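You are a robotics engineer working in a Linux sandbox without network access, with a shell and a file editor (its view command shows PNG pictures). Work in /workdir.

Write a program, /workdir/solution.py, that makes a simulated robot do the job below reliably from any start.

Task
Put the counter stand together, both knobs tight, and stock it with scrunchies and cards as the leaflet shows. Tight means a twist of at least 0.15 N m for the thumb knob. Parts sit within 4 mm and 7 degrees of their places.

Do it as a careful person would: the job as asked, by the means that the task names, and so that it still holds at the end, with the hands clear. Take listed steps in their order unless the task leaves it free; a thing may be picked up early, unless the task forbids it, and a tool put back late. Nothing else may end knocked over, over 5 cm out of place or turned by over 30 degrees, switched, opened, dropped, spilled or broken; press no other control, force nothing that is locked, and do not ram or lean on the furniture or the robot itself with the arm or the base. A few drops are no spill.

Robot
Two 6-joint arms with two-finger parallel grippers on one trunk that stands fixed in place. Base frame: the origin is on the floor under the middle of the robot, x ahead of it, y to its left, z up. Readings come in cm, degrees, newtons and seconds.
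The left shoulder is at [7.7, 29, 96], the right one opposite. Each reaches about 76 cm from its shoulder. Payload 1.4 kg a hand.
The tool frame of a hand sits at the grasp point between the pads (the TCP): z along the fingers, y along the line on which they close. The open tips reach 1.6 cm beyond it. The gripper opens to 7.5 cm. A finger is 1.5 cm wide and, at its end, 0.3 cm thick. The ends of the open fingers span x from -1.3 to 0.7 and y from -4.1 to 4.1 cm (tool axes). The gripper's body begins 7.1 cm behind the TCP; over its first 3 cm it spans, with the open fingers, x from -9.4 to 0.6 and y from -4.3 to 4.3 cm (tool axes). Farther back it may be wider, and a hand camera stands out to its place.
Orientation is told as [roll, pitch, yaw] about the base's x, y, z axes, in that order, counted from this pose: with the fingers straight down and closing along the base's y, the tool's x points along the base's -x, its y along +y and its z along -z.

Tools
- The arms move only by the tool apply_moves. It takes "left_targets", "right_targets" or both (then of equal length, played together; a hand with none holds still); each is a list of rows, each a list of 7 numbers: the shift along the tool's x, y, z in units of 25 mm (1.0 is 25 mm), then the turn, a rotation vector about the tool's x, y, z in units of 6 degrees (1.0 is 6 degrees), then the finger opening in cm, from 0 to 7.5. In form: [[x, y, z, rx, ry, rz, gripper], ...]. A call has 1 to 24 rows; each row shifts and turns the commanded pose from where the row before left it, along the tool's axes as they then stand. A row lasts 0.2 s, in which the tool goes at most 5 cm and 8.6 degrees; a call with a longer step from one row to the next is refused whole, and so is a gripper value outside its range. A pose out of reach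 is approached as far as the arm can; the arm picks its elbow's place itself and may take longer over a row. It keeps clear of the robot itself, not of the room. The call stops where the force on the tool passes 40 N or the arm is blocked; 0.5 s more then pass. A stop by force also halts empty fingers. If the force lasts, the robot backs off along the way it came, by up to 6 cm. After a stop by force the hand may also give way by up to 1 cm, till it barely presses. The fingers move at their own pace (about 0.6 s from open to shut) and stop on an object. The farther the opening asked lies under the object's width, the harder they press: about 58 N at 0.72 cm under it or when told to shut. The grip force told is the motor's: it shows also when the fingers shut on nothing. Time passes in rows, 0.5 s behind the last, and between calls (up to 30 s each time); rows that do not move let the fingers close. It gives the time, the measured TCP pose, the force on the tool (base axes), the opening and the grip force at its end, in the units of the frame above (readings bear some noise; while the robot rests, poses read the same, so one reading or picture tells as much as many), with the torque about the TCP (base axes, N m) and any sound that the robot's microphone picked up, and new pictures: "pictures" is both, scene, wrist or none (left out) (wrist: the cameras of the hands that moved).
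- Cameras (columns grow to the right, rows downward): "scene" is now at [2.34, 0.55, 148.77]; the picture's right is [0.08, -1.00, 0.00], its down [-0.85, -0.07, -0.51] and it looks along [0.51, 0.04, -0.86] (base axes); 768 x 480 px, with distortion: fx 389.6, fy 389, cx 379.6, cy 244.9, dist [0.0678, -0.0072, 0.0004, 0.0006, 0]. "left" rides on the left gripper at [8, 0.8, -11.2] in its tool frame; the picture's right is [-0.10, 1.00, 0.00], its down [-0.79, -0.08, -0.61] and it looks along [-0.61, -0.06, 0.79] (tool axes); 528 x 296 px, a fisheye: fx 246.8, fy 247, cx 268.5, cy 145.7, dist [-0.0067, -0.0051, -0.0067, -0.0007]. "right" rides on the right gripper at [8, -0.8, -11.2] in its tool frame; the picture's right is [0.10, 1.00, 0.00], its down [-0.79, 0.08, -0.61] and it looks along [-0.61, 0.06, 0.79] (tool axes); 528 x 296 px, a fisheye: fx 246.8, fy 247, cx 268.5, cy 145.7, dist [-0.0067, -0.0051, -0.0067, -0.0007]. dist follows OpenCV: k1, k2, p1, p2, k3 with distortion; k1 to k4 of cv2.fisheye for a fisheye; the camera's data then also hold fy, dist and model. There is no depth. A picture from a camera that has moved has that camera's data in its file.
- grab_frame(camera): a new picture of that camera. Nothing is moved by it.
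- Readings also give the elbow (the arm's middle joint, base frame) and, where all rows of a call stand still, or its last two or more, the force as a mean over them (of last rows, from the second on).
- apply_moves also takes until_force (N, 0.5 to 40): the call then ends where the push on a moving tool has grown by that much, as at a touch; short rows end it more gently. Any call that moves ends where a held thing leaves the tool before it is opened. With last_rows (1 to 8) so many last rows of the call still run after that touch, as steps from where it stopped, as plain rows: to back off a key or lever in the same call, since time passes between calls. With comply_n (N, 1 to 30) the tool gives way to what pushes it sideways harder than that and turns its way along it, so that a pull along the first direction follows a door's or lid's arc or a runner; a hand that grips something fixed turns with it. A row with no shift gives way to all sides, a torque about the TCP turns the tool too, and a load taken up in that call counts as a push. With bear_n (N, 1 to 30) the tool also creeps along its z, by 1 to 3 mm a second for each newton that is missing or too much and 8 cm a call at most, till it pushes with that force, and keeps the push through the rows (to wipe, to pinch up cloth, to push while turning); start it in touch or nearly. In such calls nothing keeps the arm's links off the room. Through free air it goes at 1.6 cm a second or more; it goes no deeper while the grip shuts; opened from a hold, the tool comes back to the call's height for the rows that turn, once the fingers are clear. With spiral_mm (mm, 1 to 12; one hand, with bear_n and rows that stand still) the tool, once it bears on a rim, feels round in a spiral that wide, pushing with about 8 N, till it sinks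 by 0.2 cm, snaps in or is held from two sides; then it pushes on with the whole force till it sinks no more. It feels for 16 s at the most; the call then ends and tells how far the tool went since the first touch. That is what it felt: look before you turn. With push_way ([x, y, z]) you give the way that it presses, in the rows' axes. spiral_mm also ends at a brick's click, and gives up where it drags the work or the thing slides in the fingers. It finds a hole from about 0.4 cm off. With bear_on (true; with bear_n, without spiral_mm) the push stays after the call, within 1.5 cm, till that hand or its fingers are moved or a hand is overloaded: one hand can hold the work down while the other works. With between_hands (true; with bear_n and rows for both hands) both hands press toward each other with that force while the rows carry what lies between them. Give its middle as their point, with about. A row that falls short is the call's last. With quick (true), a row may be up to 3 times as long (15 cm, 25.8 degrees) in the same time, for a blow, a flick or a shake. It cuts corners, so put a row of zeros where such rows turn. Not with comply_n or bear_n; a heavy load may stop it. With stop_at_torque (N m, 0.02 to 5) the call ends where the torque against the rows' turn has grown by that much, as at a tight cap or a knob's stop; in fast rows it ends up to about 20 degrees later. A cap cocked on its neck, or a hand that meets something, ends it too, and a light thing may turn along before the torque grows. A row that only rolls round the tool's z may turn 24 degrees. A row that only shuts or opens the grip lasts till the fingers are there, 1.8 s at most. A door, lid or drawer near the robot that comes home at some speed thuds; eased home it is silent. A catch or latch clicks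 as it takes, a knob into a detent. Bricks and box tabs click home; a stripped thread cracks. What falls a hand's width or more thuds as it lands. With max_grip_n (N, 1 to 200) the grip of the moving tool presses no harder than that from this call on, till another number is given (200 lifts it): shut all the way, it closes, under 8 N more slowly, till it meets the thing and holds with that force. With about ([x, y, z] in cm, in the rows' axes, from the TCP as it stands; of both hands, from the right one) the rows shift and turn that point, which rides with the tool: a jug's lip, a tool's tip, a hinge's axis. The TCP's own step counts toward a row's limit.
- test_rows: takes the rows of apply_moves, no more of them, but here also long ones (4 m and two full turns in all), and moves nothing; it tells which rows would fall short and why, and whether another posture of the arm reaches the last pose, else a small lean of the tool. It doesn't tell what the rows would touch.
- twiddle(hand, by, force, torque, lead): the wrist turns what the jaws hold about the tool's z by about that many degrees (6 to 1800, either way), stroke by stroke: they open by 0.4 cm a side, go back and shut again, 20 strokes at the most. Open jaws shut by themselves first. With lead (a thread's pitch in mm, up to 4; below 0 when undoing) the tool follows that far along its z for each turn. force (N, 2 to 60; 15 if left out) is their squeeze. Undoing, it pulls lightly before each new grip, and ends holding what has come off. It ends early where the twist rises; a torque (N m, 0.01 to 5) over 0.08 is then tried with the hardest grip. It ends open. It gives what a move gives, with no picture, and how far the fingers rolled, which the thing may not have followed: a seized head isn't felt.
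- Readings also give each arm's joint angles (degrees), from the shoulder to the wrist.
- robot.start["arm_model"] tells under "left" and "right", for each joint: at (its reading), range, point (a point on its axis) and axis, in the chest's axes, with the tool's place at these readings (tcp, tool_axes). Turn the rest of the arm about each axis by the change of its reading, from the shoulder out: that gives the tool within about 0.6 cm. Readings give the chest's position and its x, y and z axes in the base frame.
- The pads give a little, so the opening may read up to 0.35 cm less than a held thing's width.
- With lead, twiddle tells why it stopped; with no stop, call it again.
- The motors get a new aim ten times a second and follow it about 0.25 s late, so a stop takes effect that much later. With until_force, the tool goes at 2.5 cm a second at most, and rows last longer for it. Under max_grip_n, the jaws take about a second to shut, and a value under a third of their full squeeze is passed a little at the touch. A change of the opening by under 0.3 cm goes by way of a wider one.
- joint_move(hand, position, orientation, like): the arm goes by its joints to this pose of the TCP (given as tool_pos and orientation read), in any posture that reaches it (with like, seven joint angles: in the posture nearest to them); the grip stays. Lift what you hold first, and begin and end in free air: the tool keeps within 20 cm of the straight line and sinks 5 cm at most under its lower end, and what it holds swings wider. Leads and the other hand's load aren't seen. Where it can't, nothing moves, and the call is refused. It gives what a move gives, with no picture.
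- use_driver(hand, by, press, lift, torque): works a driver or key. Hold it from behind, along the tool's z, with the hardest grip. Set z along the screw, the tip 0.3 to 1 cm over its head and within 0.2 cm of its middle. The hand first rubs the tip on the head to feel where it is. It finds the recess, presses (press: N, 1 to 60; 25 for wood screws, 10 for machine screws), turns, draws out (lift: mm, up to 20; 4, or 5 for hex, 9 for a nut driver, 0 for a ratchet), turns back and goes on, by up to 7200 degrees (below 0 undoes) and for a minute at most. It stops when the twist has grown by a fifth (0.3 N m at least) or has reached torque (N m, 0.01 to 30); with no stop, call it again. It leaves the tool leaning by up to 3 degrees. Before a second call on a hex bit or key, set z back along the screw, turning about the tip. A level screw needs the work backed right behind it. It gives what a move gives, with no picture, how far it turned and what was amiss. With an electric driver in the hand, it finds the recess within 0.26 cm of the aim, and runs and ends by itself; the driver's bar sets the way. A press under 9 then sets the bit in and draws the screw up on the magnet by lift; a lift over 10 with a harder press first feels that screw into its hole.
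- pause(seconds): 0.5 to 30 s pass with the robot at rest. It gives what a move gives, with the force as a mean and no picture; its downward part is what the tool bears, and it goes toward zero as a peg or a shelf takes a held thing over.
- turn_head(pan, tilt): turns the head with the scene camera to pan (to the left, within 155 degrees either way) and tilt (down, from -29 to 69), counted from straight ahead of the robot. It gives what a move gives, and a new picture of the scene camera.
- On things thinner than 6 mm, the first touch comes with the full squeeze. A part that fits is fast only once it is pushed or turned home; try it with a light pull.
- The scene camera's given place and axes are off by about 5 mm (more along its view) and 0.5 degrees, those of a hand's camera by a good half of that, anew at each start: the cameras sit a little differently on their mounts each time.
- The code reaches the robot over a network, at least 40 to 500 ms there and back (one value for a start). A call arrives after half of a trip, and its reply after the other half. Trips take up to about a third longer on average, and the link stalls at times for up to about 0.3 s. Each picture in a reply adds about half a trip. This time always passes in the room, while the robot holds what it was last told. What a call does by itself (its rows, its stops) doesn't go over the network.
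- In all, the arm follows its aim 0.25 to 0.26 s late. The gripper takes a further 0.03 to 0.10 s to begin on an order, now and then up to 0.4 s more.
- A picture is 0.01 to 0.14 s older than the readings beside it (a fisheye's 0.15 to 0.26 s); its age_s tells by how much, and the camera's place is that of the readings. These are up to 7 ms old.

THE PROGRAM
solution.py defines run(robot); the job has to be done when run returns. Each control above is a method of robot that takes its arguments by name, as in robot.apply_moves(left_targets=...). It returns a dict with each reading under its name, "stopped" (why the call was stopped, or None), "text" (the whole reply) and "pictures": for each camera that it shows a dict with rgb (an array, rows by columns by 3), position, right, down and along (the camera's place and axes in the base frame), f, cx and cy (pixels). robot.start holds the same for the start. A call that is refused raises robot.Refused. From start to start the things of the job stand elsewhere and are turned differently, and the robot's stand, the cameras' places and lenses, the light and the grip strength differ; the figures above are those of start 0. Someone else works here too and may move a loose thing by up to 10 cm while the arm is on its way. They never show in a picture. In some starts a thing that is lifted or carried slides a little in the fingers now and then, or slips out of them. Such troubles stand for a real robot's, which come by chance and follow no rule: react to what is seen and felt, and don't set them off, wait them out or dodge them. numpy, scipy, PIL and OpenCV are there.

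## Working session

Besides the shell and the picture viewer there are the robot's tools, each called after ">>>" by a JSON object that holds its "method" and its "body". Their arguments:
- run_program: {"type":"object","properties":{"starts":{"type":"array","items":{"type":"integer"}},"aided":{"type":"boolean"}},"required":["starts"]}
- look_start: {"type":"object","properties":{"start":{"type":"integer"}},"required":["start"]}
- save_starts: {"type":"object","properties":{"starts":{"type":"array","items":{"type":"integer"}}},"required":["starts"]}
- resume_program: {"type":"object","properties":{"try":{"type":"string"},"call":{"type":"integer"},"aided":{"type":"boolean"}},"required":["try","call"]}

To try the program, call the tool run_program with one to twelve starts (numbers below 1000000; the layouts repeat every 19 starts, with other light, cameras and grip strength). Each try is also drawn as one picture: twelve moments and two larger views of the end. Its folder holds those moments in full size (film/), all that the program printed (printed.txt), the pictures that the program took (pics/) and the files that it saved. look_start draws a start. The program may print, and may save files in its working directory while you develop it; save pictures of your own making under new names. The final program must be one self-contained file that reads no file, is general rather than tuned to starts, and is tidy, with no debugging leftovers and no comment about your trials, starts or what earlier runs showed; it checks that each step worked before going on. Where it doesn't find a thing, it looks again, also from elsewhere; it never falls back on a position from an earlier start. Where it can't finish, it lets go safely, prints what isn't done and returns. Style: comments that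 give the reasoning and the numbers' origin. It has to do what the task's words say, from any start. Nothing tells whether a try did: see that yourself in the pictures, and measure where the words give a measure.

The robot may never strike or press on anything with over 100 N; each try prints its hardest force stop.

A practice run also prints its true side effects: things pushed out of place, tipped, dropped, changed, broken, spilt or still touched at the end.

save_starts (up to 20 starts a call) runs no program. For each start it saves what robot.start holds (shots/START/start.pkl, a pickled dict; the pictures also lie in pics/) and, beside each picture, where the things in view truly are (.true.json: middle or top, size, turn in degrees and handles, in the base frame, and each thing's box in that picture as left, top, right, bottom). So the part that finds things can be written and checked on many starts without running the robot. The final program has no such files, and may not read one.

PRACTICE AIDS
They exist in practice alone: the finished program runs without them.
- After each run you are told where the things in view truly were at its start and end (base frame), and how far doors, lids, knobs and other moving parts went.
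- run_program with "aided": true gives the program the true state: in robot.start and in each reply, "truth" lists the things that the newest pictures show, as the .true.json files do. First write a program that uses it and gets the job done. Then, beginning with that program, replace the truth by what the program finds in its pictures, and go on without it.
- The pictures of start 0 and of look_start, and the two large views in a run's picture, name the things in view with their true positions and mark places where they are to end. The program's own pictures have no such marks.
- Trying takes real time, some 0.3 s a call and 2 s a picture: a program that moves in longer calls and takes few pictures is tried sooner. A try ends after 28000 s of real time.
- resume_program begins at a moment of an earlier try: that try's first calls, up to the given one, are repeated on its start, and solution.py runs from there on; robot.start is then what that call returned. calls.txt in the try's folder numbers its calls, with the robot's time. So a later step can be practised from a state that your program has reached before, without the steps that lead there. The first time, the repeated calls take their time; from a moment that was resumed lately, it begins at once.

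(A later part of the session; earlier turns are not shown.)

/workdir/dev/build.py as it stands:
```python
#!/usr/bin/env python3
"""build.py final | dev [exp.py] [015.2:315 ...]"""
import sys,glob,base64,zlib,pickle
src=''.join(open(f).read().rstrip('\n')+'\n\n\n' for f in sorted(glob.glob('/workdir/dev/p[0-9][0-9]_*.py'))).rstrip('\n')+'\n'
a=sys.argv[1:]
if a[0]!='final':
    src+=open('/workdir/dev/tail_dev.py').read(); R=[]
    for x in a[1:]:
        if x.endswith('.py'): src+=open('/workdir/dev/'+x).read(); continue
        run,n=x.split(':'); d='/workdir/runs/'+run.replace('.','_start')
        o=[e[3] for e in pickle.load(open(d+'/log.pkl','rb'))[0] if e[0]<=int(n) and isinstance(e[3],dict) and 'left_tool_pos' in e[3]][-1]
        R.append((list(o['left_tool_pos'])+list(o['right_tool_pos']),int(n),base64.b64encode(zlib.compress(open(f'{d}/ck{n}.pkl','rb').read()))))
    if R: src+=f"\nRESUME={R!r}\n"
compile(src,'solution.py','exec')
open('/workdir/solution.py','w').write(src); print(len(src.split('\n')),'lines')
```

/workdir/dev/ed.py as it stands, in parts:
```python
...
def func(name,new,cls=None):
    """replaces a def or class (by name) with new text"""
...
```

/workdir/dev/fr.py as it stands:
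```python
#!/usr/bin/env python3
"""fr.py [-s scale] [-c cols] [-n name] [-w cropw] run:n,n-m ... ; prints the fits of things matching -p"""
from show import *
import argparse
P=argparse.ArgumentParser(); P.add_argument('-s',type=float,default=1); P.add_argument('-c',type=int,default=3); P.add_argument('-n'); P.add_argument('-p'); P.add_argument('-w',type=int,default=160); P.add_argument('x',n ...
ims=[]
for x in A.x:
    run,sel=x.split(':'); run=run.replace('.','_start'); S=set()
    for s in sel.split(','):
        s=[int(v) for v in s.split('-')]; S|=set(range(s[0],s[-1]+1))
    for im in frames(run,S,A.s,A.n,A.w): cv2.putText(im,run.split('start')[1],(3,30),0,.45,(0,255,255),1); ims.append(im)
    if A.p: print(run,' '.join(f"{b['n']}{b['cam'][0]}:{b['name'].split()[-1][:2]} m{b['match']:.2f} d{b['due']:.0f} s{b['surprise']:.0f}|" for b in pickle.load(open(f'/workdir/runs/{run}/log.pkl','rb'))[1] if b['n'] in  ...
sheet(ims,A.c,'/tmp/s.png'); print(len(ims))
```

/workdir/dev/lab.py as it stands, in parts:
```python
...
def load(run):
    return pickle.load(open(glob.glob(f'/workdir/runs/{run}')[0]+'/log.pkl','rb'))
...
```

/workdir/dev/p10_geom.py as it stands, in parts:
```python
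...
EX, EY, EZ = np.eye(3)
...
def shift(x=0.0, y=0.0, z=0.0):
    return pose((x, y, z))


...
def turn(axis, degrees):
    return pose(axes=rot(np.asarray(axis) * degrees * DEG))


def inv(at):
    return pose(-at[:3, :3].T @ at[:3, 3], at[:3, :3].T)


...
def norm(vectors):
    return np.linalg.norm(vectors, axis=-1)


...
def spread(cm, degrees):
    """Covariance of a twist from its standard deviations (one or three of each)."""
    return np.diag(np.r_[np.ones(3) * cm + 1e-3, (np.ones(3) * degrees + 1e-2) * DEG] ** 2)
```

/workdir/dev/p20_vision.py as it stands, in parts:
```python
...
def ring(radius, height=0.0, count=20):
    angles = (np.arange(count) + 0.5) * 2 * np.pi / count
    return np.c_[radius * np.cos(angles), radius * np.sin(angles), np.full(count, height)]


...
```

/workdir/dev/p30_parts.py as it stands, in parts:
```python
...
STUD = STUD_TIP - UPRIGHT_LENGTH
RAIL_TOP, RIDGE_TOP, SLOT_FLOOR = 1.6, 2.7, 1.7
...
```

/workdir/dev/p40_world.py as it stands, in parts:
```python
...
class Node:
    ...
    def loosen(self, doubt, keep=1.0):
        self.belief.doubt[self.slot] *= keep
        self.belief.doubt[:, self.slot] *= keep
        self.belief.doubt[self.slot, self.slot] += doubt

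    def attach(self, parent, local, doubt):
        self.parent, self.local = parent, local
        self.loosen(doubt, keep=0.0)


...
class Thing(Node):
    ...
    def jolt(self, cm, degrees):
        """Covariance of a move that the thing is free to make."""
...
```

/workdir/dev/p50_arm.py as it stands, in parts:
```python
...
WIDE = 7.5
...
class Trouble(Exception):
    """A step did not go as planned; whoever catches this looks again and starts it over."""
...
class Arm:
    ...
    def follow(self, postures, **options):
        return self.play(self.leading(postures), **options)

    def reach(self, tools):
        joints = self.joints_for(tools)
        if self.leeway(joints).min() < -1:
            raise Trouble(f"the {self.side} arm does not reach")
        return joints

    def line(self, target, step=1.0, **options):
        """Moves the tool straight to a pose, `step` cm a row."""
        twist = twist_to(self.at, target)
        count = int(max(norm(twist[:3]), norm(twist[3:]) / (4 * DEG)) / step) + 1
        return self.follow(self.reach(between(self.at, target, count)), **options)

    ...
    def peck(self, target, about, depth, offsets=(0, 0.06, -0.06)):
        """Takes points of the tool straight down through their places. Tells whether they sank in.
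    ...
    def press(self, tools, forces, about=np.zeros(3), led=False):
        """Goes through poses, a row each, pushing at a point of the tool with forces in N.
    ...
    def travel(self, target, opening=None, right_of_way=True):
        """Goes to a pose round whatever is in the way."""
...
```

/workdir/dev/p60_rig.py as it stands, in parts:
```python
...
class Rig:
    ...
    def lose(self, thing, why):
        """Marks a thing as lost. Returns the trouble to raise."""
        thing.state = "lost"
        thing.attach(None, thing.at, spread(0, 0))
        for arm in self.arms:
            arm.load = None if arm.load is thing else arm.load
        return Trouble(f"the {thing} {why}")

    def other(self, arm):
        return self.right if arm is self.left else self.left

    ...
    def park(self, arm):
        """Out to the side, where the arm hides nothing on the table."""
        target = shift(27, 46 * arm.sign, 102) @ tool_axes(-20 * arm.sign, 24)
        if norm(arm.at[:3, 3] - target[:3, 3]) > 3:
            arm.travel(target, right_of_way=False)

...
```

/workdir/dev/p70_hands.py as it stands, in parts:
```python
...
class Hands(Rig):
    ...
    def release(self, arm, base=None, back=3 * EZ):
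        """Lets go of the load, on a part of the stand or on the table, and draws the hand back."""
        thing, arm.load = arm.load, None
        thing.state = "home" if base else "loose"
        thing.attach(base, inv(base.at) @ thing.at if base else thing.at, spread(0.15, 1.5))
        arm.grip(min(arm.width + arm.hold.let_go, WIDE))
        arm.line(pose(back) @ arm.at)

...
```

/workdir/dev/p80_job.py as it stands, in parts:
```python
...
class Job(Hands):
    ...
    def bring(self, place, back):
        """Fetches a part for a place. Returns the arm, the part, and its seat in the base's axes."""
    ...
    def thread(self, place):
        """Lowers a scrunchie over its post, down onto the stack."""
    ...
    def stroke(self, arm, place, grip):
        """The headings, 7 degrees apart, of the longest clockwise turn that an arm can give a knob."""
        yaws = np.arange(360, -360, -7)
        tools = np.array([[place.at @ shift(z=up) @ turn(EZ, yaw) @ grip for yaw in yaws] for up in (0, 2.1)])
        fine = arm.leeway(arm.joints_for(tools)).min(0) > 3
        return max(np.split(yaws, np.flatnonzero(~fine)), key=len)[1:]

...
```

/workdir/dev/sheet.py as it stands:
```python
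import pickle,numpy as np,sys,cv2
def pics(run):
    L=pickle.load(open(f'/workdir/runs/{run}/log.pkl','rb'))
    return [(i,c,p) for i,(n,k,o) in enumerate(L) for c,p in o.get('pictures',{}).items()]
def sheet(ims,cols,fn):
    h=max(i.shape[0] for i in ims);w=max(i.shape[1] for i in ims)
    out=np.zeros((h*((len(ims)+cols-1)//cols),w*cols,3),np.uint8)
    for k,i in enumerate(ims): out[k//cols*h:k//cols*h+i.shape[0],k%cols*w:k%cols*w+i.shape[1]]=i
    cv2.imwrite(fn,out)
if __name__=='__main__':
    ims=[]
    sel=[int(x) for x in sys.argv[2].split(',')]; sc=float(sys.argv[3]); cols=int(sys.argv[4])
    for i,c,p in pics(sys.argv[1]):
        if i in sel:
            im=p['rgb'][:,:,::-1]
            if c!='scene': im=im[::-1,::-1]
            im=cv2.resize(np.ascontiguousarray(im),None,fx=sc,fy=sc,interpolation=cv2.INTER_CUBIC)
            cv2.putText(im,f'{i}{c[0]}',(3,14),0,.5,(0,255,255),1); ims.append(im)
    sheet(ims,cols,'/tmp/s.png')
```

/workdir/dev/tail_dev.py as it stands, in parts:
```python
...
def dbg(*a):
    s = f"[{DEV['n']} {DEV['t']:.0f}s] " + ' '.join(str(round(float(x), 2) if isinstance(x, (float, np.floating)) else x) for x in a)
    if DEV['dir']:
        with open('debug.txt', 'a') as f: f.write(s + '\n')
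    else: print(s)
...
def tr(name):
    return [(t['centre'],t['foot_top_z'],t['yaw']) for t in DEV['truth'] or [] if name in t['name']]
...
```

View /tmp/s1.png

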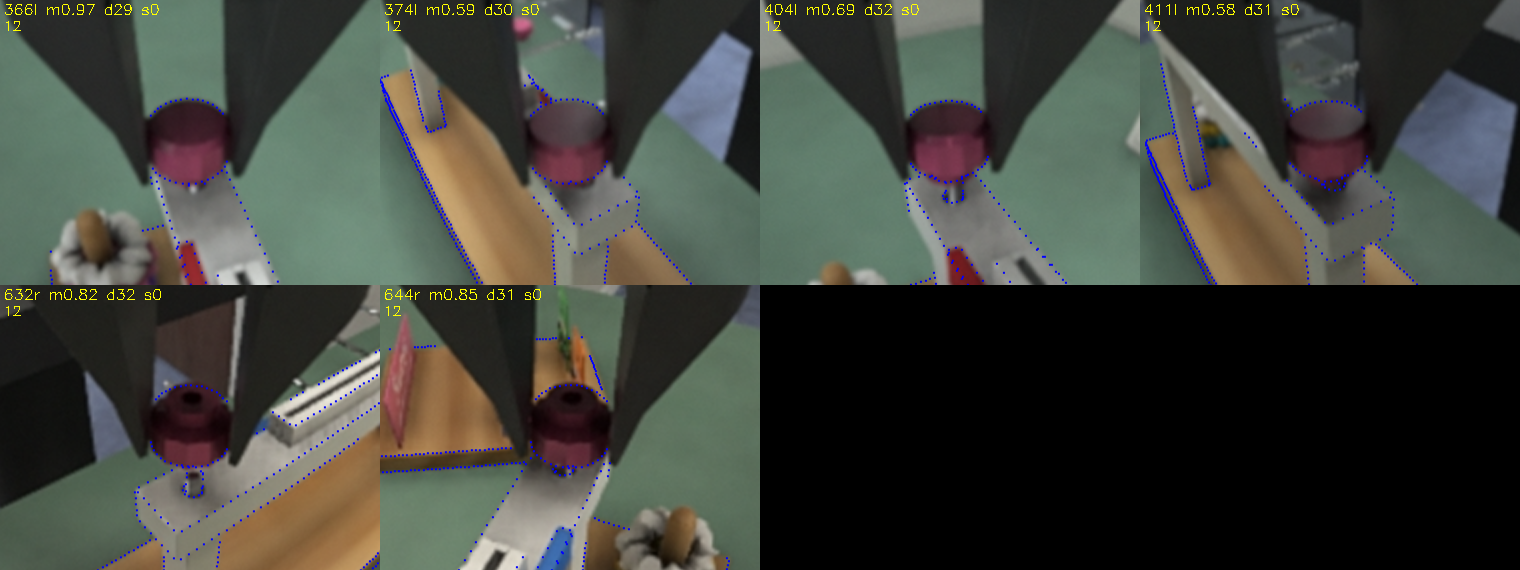

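View /tmp/s.png

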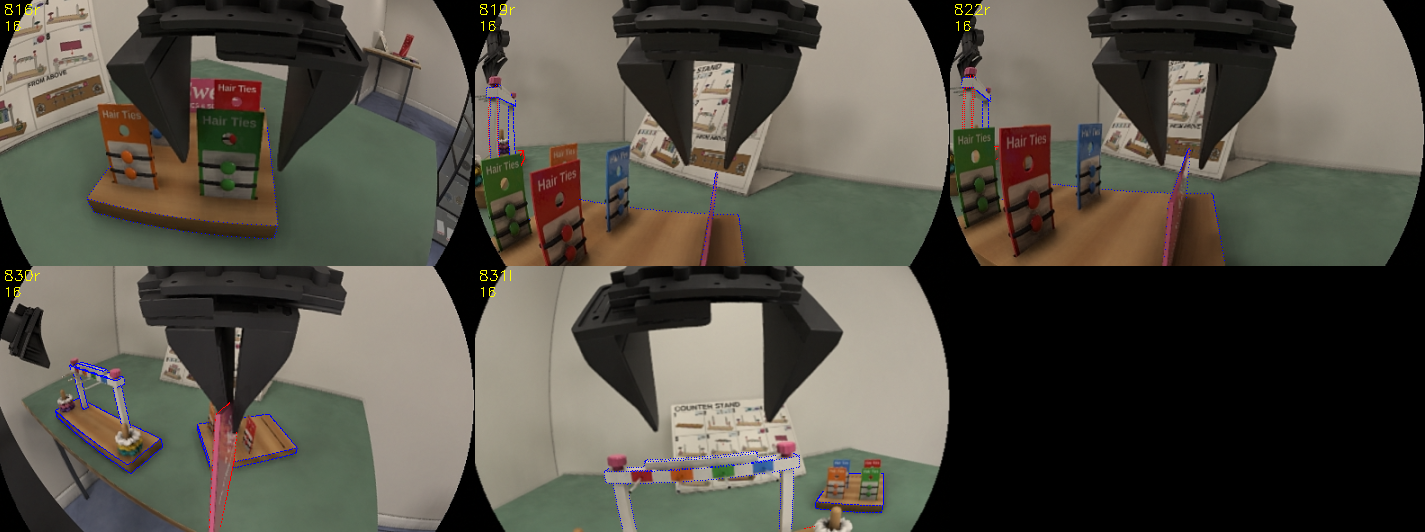

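```bash
cd /workdir/dev; export OMP_NUM_THREADS=1; RAW=1 python3 fr.py -s 3.5 -c 4 -n knob -w 110 033.12:366,374,411 033.16:392,399,413,426,620; python3 - <<'E'
from lab import *
for run,a,b in (('033_start12',366,376),('033_start16',392,427)):
  for n,name,k,o in load(run)[0]:
    if a<=n<=b and 'truth' in o and name=='grab_frame': print(n,[(t['name'][:5],t['centre']) for t in o['truth'] if t['name'] in('hook rail','thumb knob') or 'upr' in t['name'] and t['centre'][1]>5])
E
```

```text
8
366 [('stand', [44.4, 14.8, 83.4]), ('hook ', [41.5, 3.3, 90.9])]
374 [('stand', [44.4, 14.9, 83.4]), ('hook ', [41.5, 3.4, 90.9])]
392 [('stand', [43.5, 12.7, 83.4]), ('hook ', [40.3, 1.3, 90.9])]
399 [('stand', [43.4, 12.7, 83.4]), ('hook ', [40.2, 1.3, 90.9])]
403 [('stand', [43.4, 12.7, 83.4]), ('hook ', [40.3, 1.3, 90.9])]
413 [('stand', [43.4, 12.8, 83.4]), ('hook ', [40.2, 1.4, 90.9])]
417 [('stand', [43.5, 12.7, 83.4]), ('hook ', [40.3, 1.3, 90.9])]
426 [('stand', [43.4, 12.7, 83.4]), ('hook ', [40.2, 1.4, 90.9])]
```

View /tmp/s.png

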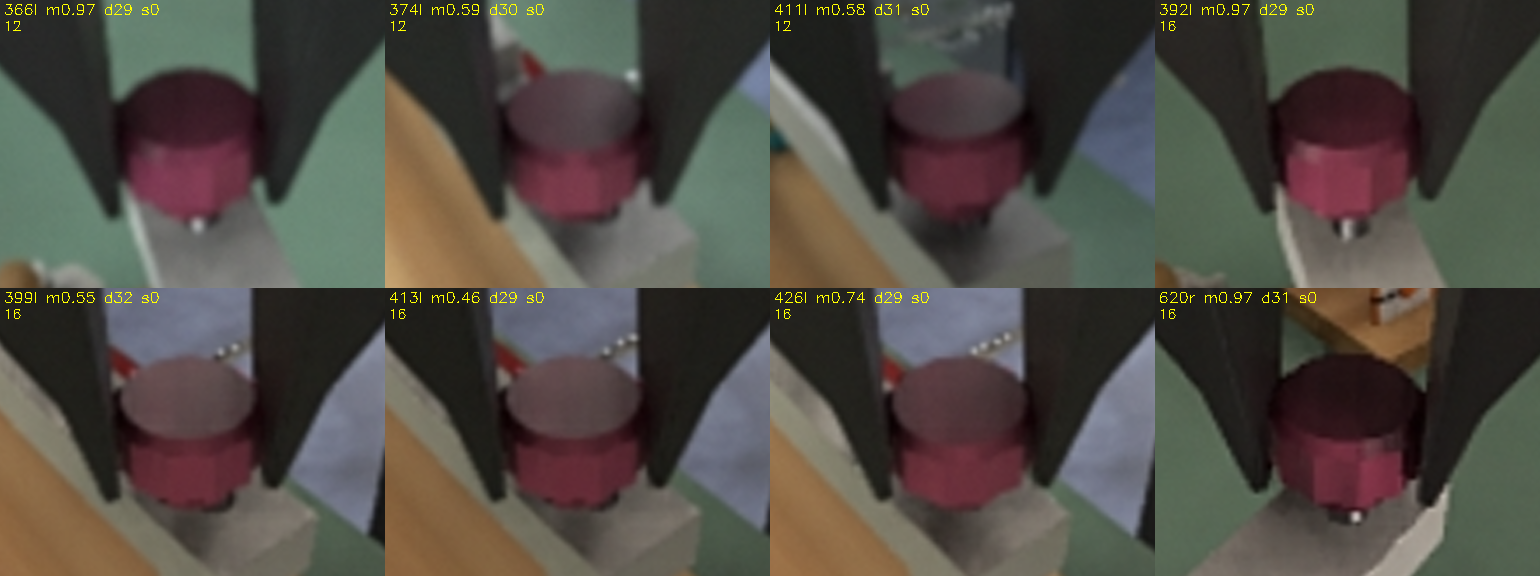

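```bash
cd /workdir/dev; export OMP_NUM_THREADS=1; python3 - <<'E'
from lab import *
print([(n,o['right_gripper_width'],o['right_grip_force']) for n,name,k,o in load('033_start16')[0] if 823<=n<=832 and 'right_gripper_width' in o])
for f in sorted(glob.glob('/workdir/runs/0[12]*/log.pkl')):
    try: L=pickle.load(open(f,'rb'))[0]
    except: continue
    for i,e in enumerate(L):
        if isinstance(e[-1],dict) and 'left the tool' in str(e[-1].get('text')):
            h='left' if 'left_targets' in e[2] else 'right'; print(f.split('/')[3],e[0],e[-1]['stopped'],[(x[-1].get(h+'_gripper_width')) for x in L[i-1:i+3]])
E
cat t_survey.py | head -30
```

```text
[(823, 2.24, 0.0), (824, 0.11, 57.2), (825, 0.11, 56.5), (826, 0.11, 56.9), (827, 0.11, 57.1), (828, 0.11, 57.1), (829, 0.11, 57.3), (832, 0.11, 57.4)]
014_start13 130 stopped in row 7 (left hand): the held thing left the tool; the commanded pose is now the measured one [1.49, 0.05, 0.05, 0.05]
026_start16 444 stopped in row 20 (right hand): the held thing left the tool; the commanded pose is now the measured one [2.48, 0.02, 3.6, None]
exec(open('/workdir/dev/lab.py').read())
from multiprocessing import Pool
def one(run):
    it=pics(run); f=Fake(); f.start=next(it)[3]; r=Rig(f); t0=time.time()
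    for n,name,k,o in it:
        for a in r.arms: a.note(o)
        if name=='turn_head': break
    f.turn_head=lambda **k:o
    v=r.turn_head(0,0); r.survey(v)
    print(run,round(time.time()-t0,1),[str(t) for t in r.things if t.state=='lost'],' '.join(f"{t.kind[:2]}{r.observe(v,t).match*10:.0f}{'L'*int(t.kind in('post','knob') and t.at[2,2]<.5)}" for t in r.things if t.state!='lost'))
    return draw(v,[(t.shape,t.at,(255,0,0)) for t in r.things if t.state!='lost'],1.0,run,crop=((384,215),520,280))
if __name__=='__main__':
    runs=[d.split('/')[-1] for p in sys.argv[1:] for d in sorted(glob.glob('/workdir/runs/'+p))]
    with Pool(2) as p: sheet(p.map(one,runs),3,'/tmp/s.png')
```

```bash
cd /workdir/dev; export OMP_NUM_THREADS=1; ./E <<'E'
sub('''                    arm.travel(tools[i], WIDE)
''','''                    arm.travel(tools[i], WIDE, right_of_way=False)
''')
sub('''        self.kind, self.colour, self.state = kind, colour, "lost"
''','''        self.kind, self.colour, self.state, self.fallen = kind, colour, "lost", False
''')
sub('''enumerate(thing.rests):''','''enumerate(thing.rests if thing.fallen else thing.rests[:1]):''')
sub('''        thing.state = "lost"
        thing.attach(None, thing.at, spread(0, 0))''','''        thing.fallen, thing.state = thing.fallen or thing.state != "loose" or thing.kind == "post", "lost"
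        thing.attach(None, thing.at, spread(0, 0))''')
sub('''        heights = (0.4, 0.6) if thing.rough else (0.6, 1.0) if thing.colour == "white" else (0.1, 0.5, 0.85)
''','''        heights = ((0.4, 0.6) if thing.kind in ("scrunchie", "knob") else (0.6, 1.0) if thing.colour == "white"
                   else (0.1, 0.5, 0.85))
''')
sub('''            if not self.look(eyes, header):
                raise self.lose(header, "is not in the fingers")
''','''            if not self.look(eyes, header) and not arm.load:
                raise self.lose(header, "has not stayed in its slot")
''')
func('start_knob','''
    def start_knob(self, place):
        """Sets a knob on its stud and turns it under a light push, till the thread has it.

        Its smooth underside slides on the stud's tip, so it circles till it drops the
        0.27 cm into the mouth of its thread.
        """
        proud = STUD - RAIL_TOP
        arm, knob, _ = self.bring(place, (proud + 1.5) * EZ)
        yaws = self.stroke(arm, place, inv(knob.local))
        dbg('stroke', arm.side, len(yaws), arm.hold.cost)
        self.park(self.other(arm))

        def over(up, yaw=yaws[0], aside=(0, 0)):
            return place.at @ shift(*aside, proud + up) @ turn(EZ, yaw) @ inv(knob.local)

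        def offset():
            return (inv(place.at) @ knob.at)[:3, 3]

        def look():
            knob.loosen(knob.jolt(0.1, 3))
            self.rail.loosen(spread((0.15, 0.15, 0.02), 0.3))
            self.look([arm], knob)
            dbg('knob', offset(), tr('knob')[:1])

        look()
        arm.travel(over(1.3))
        for _ in range(4):
            arm.line(over(0.6), 0.3)
            look()
            foot = knob.local[:3, 3]
            arm.peck(over(0), foot, 0.5, (0,))
            sunk = max(offset()[2] - 0.14, proud - 0.22)
            for radius in np.arange(0.07, 0.45, 0.07):
                if offset()[2] > sunk:
                    arm.press([over(-0.2, aside=way) for way in ring(radius, count=12)[:, :2]], -2.5 * EZ, foot, led=True)
                    dbg('  circled', radius, offset(), sunk)
            arm.press([over(-0.3, yaw) for yaw in yaws], -3 * EZ, foot, led=True)
            look()
            if norm(offset()[:2]) < 0.3 and offset()[2] < sunk + 0.03:
                self.release(arm, self.rail, 2 * EZ)
                knob.attach(self.rail, place.local @ shift(z=0.5), spread(0.05, 0.5))
                return
            arm.follow(arm.reach(np.array([over(-0.2, yaw) for yaw in yaws[::-1] + 3])))
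        raise Trouble(f"the {place.name} does not take the thread")
''')
E
python3 t_survey.py '033*' '023*' '014*' | cut -c1-150; ./build.py dev 033.12:351
```

```text
033_start12 3.9 [] pl9 ra8 he9 ca6 ca7 ca7 ca7 ra8 up10 up10 sc10 sc10 sc10 sc10 sc10 sc10 kn10 kn7 po10 po10
033_start16 3.8 [] pl9 ra9 he10 ca7 ca8 ca8 ca8 ra8 up10 up10 sc10 sc10 sc10 sc10 sc10 sc10 kn9 kn8 po10 po9
033_start2 3.8 [] pl9 ra9 he9 ca7 ca8 ca7 ca7 ra9 up10 up10 sc10 sc10 sc10 sc10 sc10 sc10 kn7 kn6 po10 po9
023_start7 3.8 [] pl9 ra10 he10 ca8 ca8 ca8 ca7 ra8 up10 up10 sc10 sc10 sc10 sc10 sc10 sc10 kn9 kn8 po9 po10
014_start11 3.6 [] pl9 ra9 he10 ca7 ca8 ca8 ca7 ra8 up10 up10 sc10 sc10 sc10 sc10 sc10 sc10 kn8 kn7 po10 po10
014_start13 3.8 [] pl9 ra8 he9 ca7 ca7 ca8 ca7 ra8 up10 up10 sc10 sc10 sc10 sc10 sc10 sc10 kn8 kn7 po10 po10
014_start5 3.3 [] pl9 ra10 he10 ca7 ca8 ca8 ca7 ra8 up10 up10 sc10 sc10 sc10 sc10 sc10 sc10 kn7 kn10 po10 po9
014_start8 3.4 [] pl9 ra8 he9 ca7 ca8 ca8 ca7 ra8 up10 up10 sc10 sc10 sc10 sc10 sc10 sc10 kn7 kn7 po9 po10
033_start8 3.8 [] pl9 ra8 he9 ca7 ca8 ca8 ca7 ra9 up10 up10 sc10 sc10 sc10 sc10 sc10 sc10 kn8 kn7 po10 po9
023_start0 4.0 ['red card'] pl10 ra6 he9 ca7 ca7 ca7 ra8 up10 up8 sc10 sc10 sc10 sc10 sc10 sc10 kn8 kn7 po9 po8
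023_start1 3.7 [] pl9 ra7 he9 ca6 ca7 ca5 ca5 ra8 up10 up10 sc10 sc10 sc10 sc10 sc10 sc10 kn8 kn8 po10 po10
023_start10 3.5 [] pl10 ra9 he9 ca7 ca8 ca8 ca7 ra8 up10 up10 sc10 sc10 sc10 sc10 sc10 sc10 kn10 kn7 po10 po9
023_start16 3.6 [] pl9 ra9 he10 ca8 ca8 ca8 ca8 ra8 up10 up10 sc10 sc10 sc10 sc10 sc10 sc10 kn9 kn8 po9 po9
023_start17 3.8 [] pl9 ra7 he9 ca7 ca5 ca6 ca6 ra8 up10 up10 sc10 sc10 sc10 sc10 sc10 sc10 kn8 kn8 po10 po8
014_start18 3.4 [] pl9 ra10 he9 ca7 ca7 ca8 ca7 ra8 up10 up10 sc10 sc10 sc10 sc10 sc8 sc10 kn7 kn10 po9 po9
014_start2 3.3 [] pl9 ra9 he9 ca7 ca8 ca8 ca7 ra9 up10 up10 sc10 sc10 sc10 sc10 sc10 sc10 kn9 kn6 po10 po9
014_start4 3.4 [] pl9 ra10 he10 ca7 ca8 ca8 ca7 ra8 up10 up10 sc10 sc10 sc10 sc10 sc10 sc10 kn9 kn7 po10 po10
2255 lines
```

>>> {"method": "resume_program", "body": {"try": "033_start12", "call": 351, "aided": true}}

```text
start 12: the program ran to its end; ended at 1719 s after 573 calls; force stops 0; side effects: none; picture: runs/034_start12/film.png
truly, at the start (base frame, cm): stand plinth middle [56.7, 12.6, 75.3], turned -92.0 degrees; stand upright middle [29.4, 26.4, 74.8], turned 79.0 degrees; scrunchie post middle [47.1, 28.8, 78.4], turned -72.0 degrees; stand upright middle [37.8, 28.9, 74.8], turned 78.0 degrees; scrunchie post middle [40.2, 17.1, 78.4], turned -83.0 degrees; hook rail middle [33.6, -0.4, 75.3], turned -113.0 degrees; header card middle [65.9, -24.8, 77.6], turned -60.0 degrees; hang card middle [60.5, -32.7, 78.8], turned -60.0 degrees; hang card middle [50.6, -28.8, 78.8], turned -60.0 degrees; hang card middle [54.8, -36.0, 78.8], turned -60.0 degrees; hang card middle [56.3, -25.5, 78.8], turned -60.0 degrees; stand scrunchie middle [60.4, 62.6, 74.7], turned 63.0 degrees; stand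 scrunchie middle [56.2, 39.2, 74.7], turned -3.0 degrees; stand scrunchie middle [67.3, 50.6, 74.7], turned 103.0 degrees; stand scrunchie middle [42.9, 58.4, 74.7], turned 6.0 degrees; stand scrunchie middle [55.9, 52.0, 74.7], turned -137.0 degrees
truly, at the end (base frame, cm): stand plinth middle [41.5, 3.3, 75.3], turned -90.0 degrees; stand upright middle [44.4, 14.8, 83.4], turned -3.0 degrees; scrunchie post middle [39.7, -14.3, 79.2], turned -105.0 degrees; stand upright middle [44.2, -8.2, 83.4], turned -2.0 degrees; scrunchie post middle [39.9, 20.9, 79.2], turned -90.0 degrees; hook rail middle [41.7, 3.3, 90.9], turned -90.0 degrees; header card middle [44.4, 3.4, 94.2], turned -90.0 degrees; hang card middle [40.3, 11.1, 87.9], turned -83.0 degrees; hang card middle [40.4, 5.9, 87.9], turned -70.0 degrees; hang card middle [40.2, 0.8, 87.9], turned -84.0 degrees; hang card middle [40.3, -4.4, 87.9], turned -90.0 degrees; stand scrunchie middle [40.1, 21.0, 77.3], turned 19.0 degrees; stand scrunchie middle [40.3, 20.9, 78.7], turned -34.0 degrees; stand scrunchie middle [40.0, -14.4, 80.1], turned 56.0 degrees; stand scrunchie middle [39.8, -14.3, 77.3], turned -67.0 degrees; stand scrunchie middle [39.9, -14.4, 78.7], turned 162.0 degrees
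```

```bash
cd /workdir/runs; d=$(ls | tail -1); echo $d; grep -v -E "rehearsed|felt" $d/debug.txt | cut -c1-190 | head -120
```

```text
034_start12
[351 0s] CHECKPOINT left pink knob
[362 710s] stroke left 29 0.0
[363 710s] knob [0.19 0.15 2.59] []
[366 717s] knob [-0.   -0.07  1.12] [([44.4, 14.7, 93.4], [92.4, 94.4], -121.0)]
[372 732s]   pecked 0 [ 0.06 -0.28 -0.06]
[373 735s]   circled 0.07 [ 0.04 -0.15  0.7 ] 0.6
[374 738s]   circled 0.14 [ 0.06 -0.12  0.69] 0.6
[375 741s]   circled 0.21 [ 0.12 -0.27  0.7 ] 0.6
[376 745s]   circled 0.28 [ 0.21 -0.22  0.69] 0.6
[377 748s]   circled 0.35 [ 0.25 -0.33  0.71] 0.6
[378 751s]   circled 0.42 [ 0.37 -0.3   0.72] 0.6
[381 759s] knob [ 0.08 -0.02  0.45] []
[558 1059s] CHECKPOINT right pink knob
[567 1077s] stroke right 31 0.0
[569 1080s] knob [-0.13  0.01  2.28] []
[572 1088s] knob [-0.13  0.05  1.46] [([44.4, 14.8, 92.1], [91.2, 93.1], 142.0)]
[576 1098s]   pecked 0 [ 0.07  0.1  -0.25]
[579 1106s] knob [0.06 0.02 0.52] [([44.4, 14.8, 92.1], [91.2, 93.1], 142.0)]
[743 1389s] CHECKPOINT header
[754 1419s] slid orange card [-11.38   6.28] -28.0 [0.1  0.26 0.02] [ 6.8 -1.2  1.3]
[758 1424s] rack [0.48 0.47 0.04 0.05 0.   2.58] [([54.5, -27.7, 77.6], [74.6, 80.6], -85.0), ([46.3, -32.5, 78.8], [74.6, 83.1], -85.0), ([38.8, -24.6, 78.8], [74.6, 83.1], -86.0), ([39.7, 
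[758 1424s] CHECKPOINT presented
[772 1449s] header [ 0.3  -1.22  3.17 -6.01 -0.45  0.1 ] [([45.0, 2.5, 97.4], [93.7, 101.1], -90.0)] [([41.9, 3.3, 91.0], [89.6, 92.4], -91.0)]
[775 1452s] header [-0.07 -1.07  2.16 -6.32  0.13 -0.35] [([44.7, 2.7, 96.4], [92.6, 100.2], -91.0)] [([41.9, 3.3, 91.0], [89.6, 92.4], -91.0)]
[783 1473s]   pecked 0.0 [ 0.02 -0.09 -0.63]
[788 1480s] header [ 0.   -0.01 -0.09 -0.17 -0.44  0.55] [([44.6, 3.4, 94.2], [91.2, 97.3], -90.0)] [([41.9, 3.3, 91.0], [89.6, 92.4], -90.0)]
[792 1484s] header [-0.08  0.   -0.12  0.22  0.45  0.58] [([44.6, 3.4, 94.2], [91.2, 97.2], -90.0)] [([41.8, 3.3, 91.0], [89.6, 92.4], -90.0)]
[792 1484s] CHECKPOINT orange card
[803 1513s] slid orange card [12.32 -1.21] 25.46 [ 0.08 -0.24 -0.06] [-6.7  1.3  3.4]
[807 1518s] rack [-0.32 -0.33  0.03  0.05 -0.05 -2.12] [([44.6, 3.4, 94.2], [91.2, 97.2], -90.0), ([60.3, -32.9, 78.8], [74.6, 83.1], -62.0), ([50.5, -28.9, 78.8], [74.6, 83.1], -61.0), ([54
[822 1549s] card [-4.8   0.09  0.12  0.63 -0.4   0.28] [-4.84  0.02  0.12]
[825 1552s] card [-3.8  -0.01  0.12  0.34  0.05  0.2 ] [-3.8  -0.05  0.12]
[831 1562s] card [-1.7  -0.15 -0.09 -0.56  0.15  0.49] [-1.69 -0.09 -0.09]
[834 1566s] card [-0.34 -0.31  0.58 -1.52  5.5   2.43] [ 0.28 -0.12  0.55]
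[838 1571s] hung [ 0.19  0.23 -0.44  4.41 -1.03  5.91] [([60.3, -32.9, 78.8], [74.6, 83.1], -62.0), ([40.4, 5.9, 88.0], [83.5, 92.4], -81.0), ([54.5, -36.0, 78.8], [74.6, 83.1], -62.0), ([56
[838 1571s] CHECKPOINT green card
[850 1596s] card [-4.58  0.25  0.22 -0.25 -0.59  0.17] [-4.65  0.27  0.22]
[853 1599s] card [-3.78  0.03  0.03 -0.01  0.38  0.19] [-3.74  0.03  0.03]
[857 1605s] card [-1.51  0.11  0.12  0.05  0.78  0.48] [-1.43  0.11  0.12]
[860 1608s] card [-0.1   0.03 -0.24 -0.1   0.17  0.25] [-0.08  0.04 -0.24]
[864 1613s] hung [ 0.06 -0.08 -0.39 -0.63 -1.11  5.15] [([60.3, -32.9, 78.8], [74.6, 83.1], -62.0), ([40.4, 5.9, 87.9], [83.5, 92.4], -70.0), ([40.2, 0.7, 87.9], [83.7, 92.2], -84.0), ([56.4
[864 1613s] CHECKPOINT red card
[879 1649s] card [-4.11  0.18  0.26  0.43 -1.85 -0.21] [-4.32  0.13  0.25]
[882 1652s] card [-3.63  0.16  0.19 -0.09  0.42  0.33] [-3.58  0.17  0.19]
[889 1664s] card [-1.43 -0.11 -0.08 -0.39  0.14 -0.13] [-1.42 -0.07 -0.08]
[892 1667s] card [-0.04  0.13 -0.17  0.09 -0.01  0.02] [-0.04  0.12 -0.17]
[896 1672s] hung [-0.07  0.11 -0.2   2.06  1.63  4.8 ] [([40.3, 11.1, 87.9], [83.6, 92.3], -83.0), ([40.4, 5.9, 87.9], [83.5, 92.4], -70.0), ([40.2, 0.7, 87.9], [83.7, 92.2], -84.0), ([56.4,
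[896 1672s] CHECKPOINT blue card
[909 1699s] card [-4.34  0.16 -0.33  0.05 -1.52 -0.04] [-4.51  0.15 -0.33]
[912 1702s] card [-3.65 -0.12  0.13 -0.35  0.45  0.05] [-3.6  -0.08  0.13]
[917 1709s] card [-1.3   0.19  0.07  0.06 -0.08  0.11] [-1.3   0.18  0.07]
[920 1712s] card [ 0.    0.12 -0.    0.19 -0.14  0.09] [-0.01  0.1  -0.  ]
[924 1717s] hung [ 0.04 -0.06 -0.32 -1.26 -0.34  0.68] [([40.3, 11.1, 87.9], [83.6, 92.3], -83.0), ([40.4, 5.9, 87.9], [83.5, 92.4], -70.0), ([40.2, 0.8, 87.9], [83.5, 92.3], -84.0), ([40.3,
[924 1717s] CHECKPOINT end
[924 1717s] cpu 27.89
```

View /workdir/runs/034_start12/film.png

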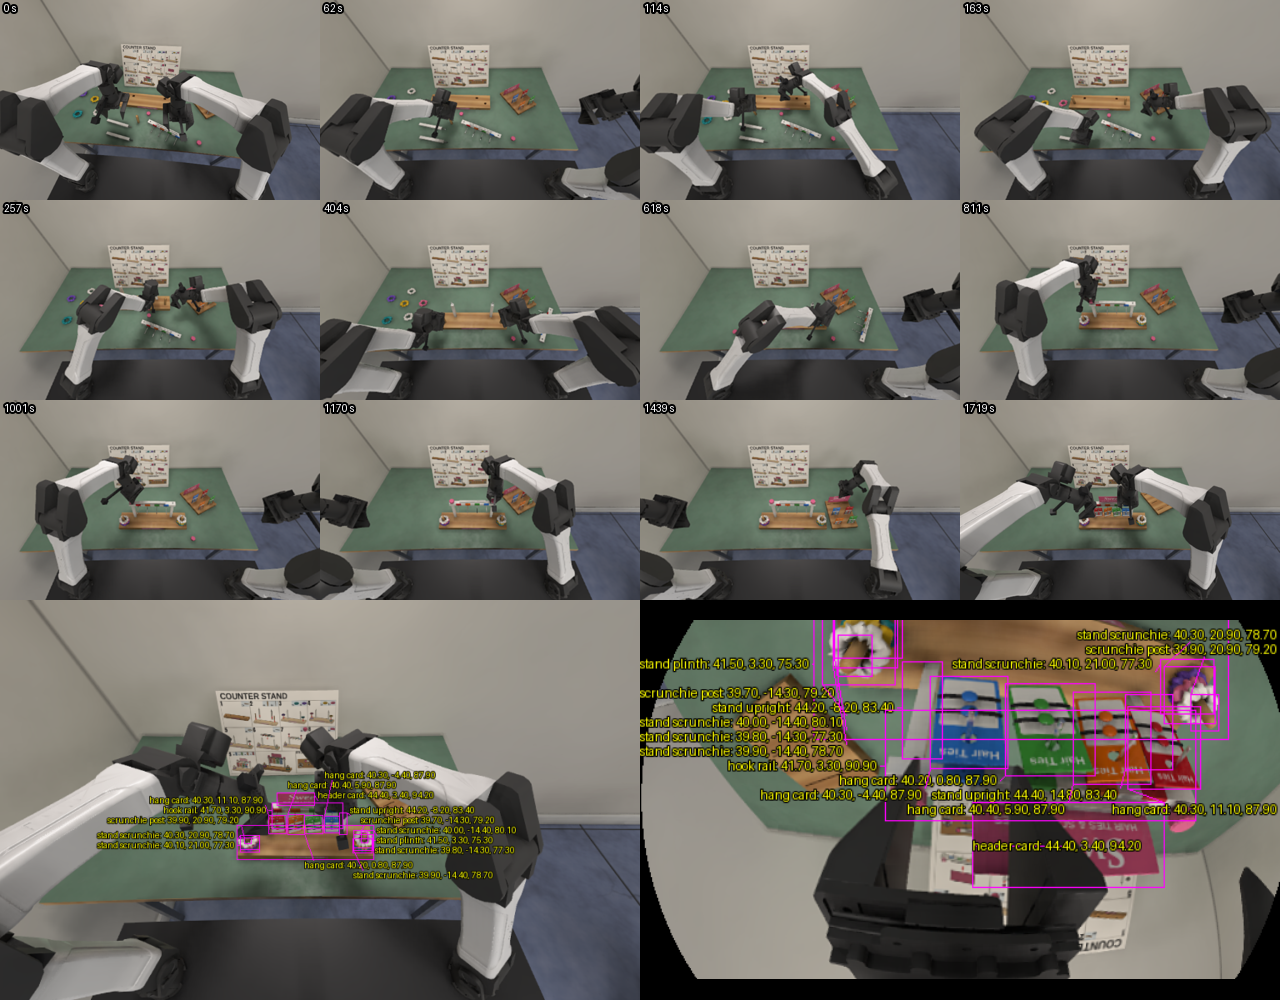

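```bash
cd /workdir/dev; export OMP_NUM_THREADS=1; ls ../runs/034_start12/film; python3 fr.py -s 0.9 -c 3 -p card 034.12:830,831,837,838,859,860,863,864,923,924
```

```text
00_0s.png
01_62s.png
02_114s.png
03_163s.png
04_257s.png
05_404s.png
06_618s.png
07_811s.png
08_1001s.png
09_1170s.png
10_1439s.png
11_1719s.png
034_start12 830r:ca m0.97 d128 s0| 831l:ca m0.02 d28 s0| 831l:ca m0.12 d27 s0| 837r:ca m0.88 d132 s5| 838l:ca m0.00 d40 s0| 838l:ca m0.00 d40 s0| 859r:ca m0.99 d123 s0| 860l:ca m0.00 d0 s0| 863r:ca m0.97 d132 s2| 864l:ca m0.00 d5 s0| 923r:ca m0.91 d124 s0| 924l:ca m0.66 d45 s0|
10
```

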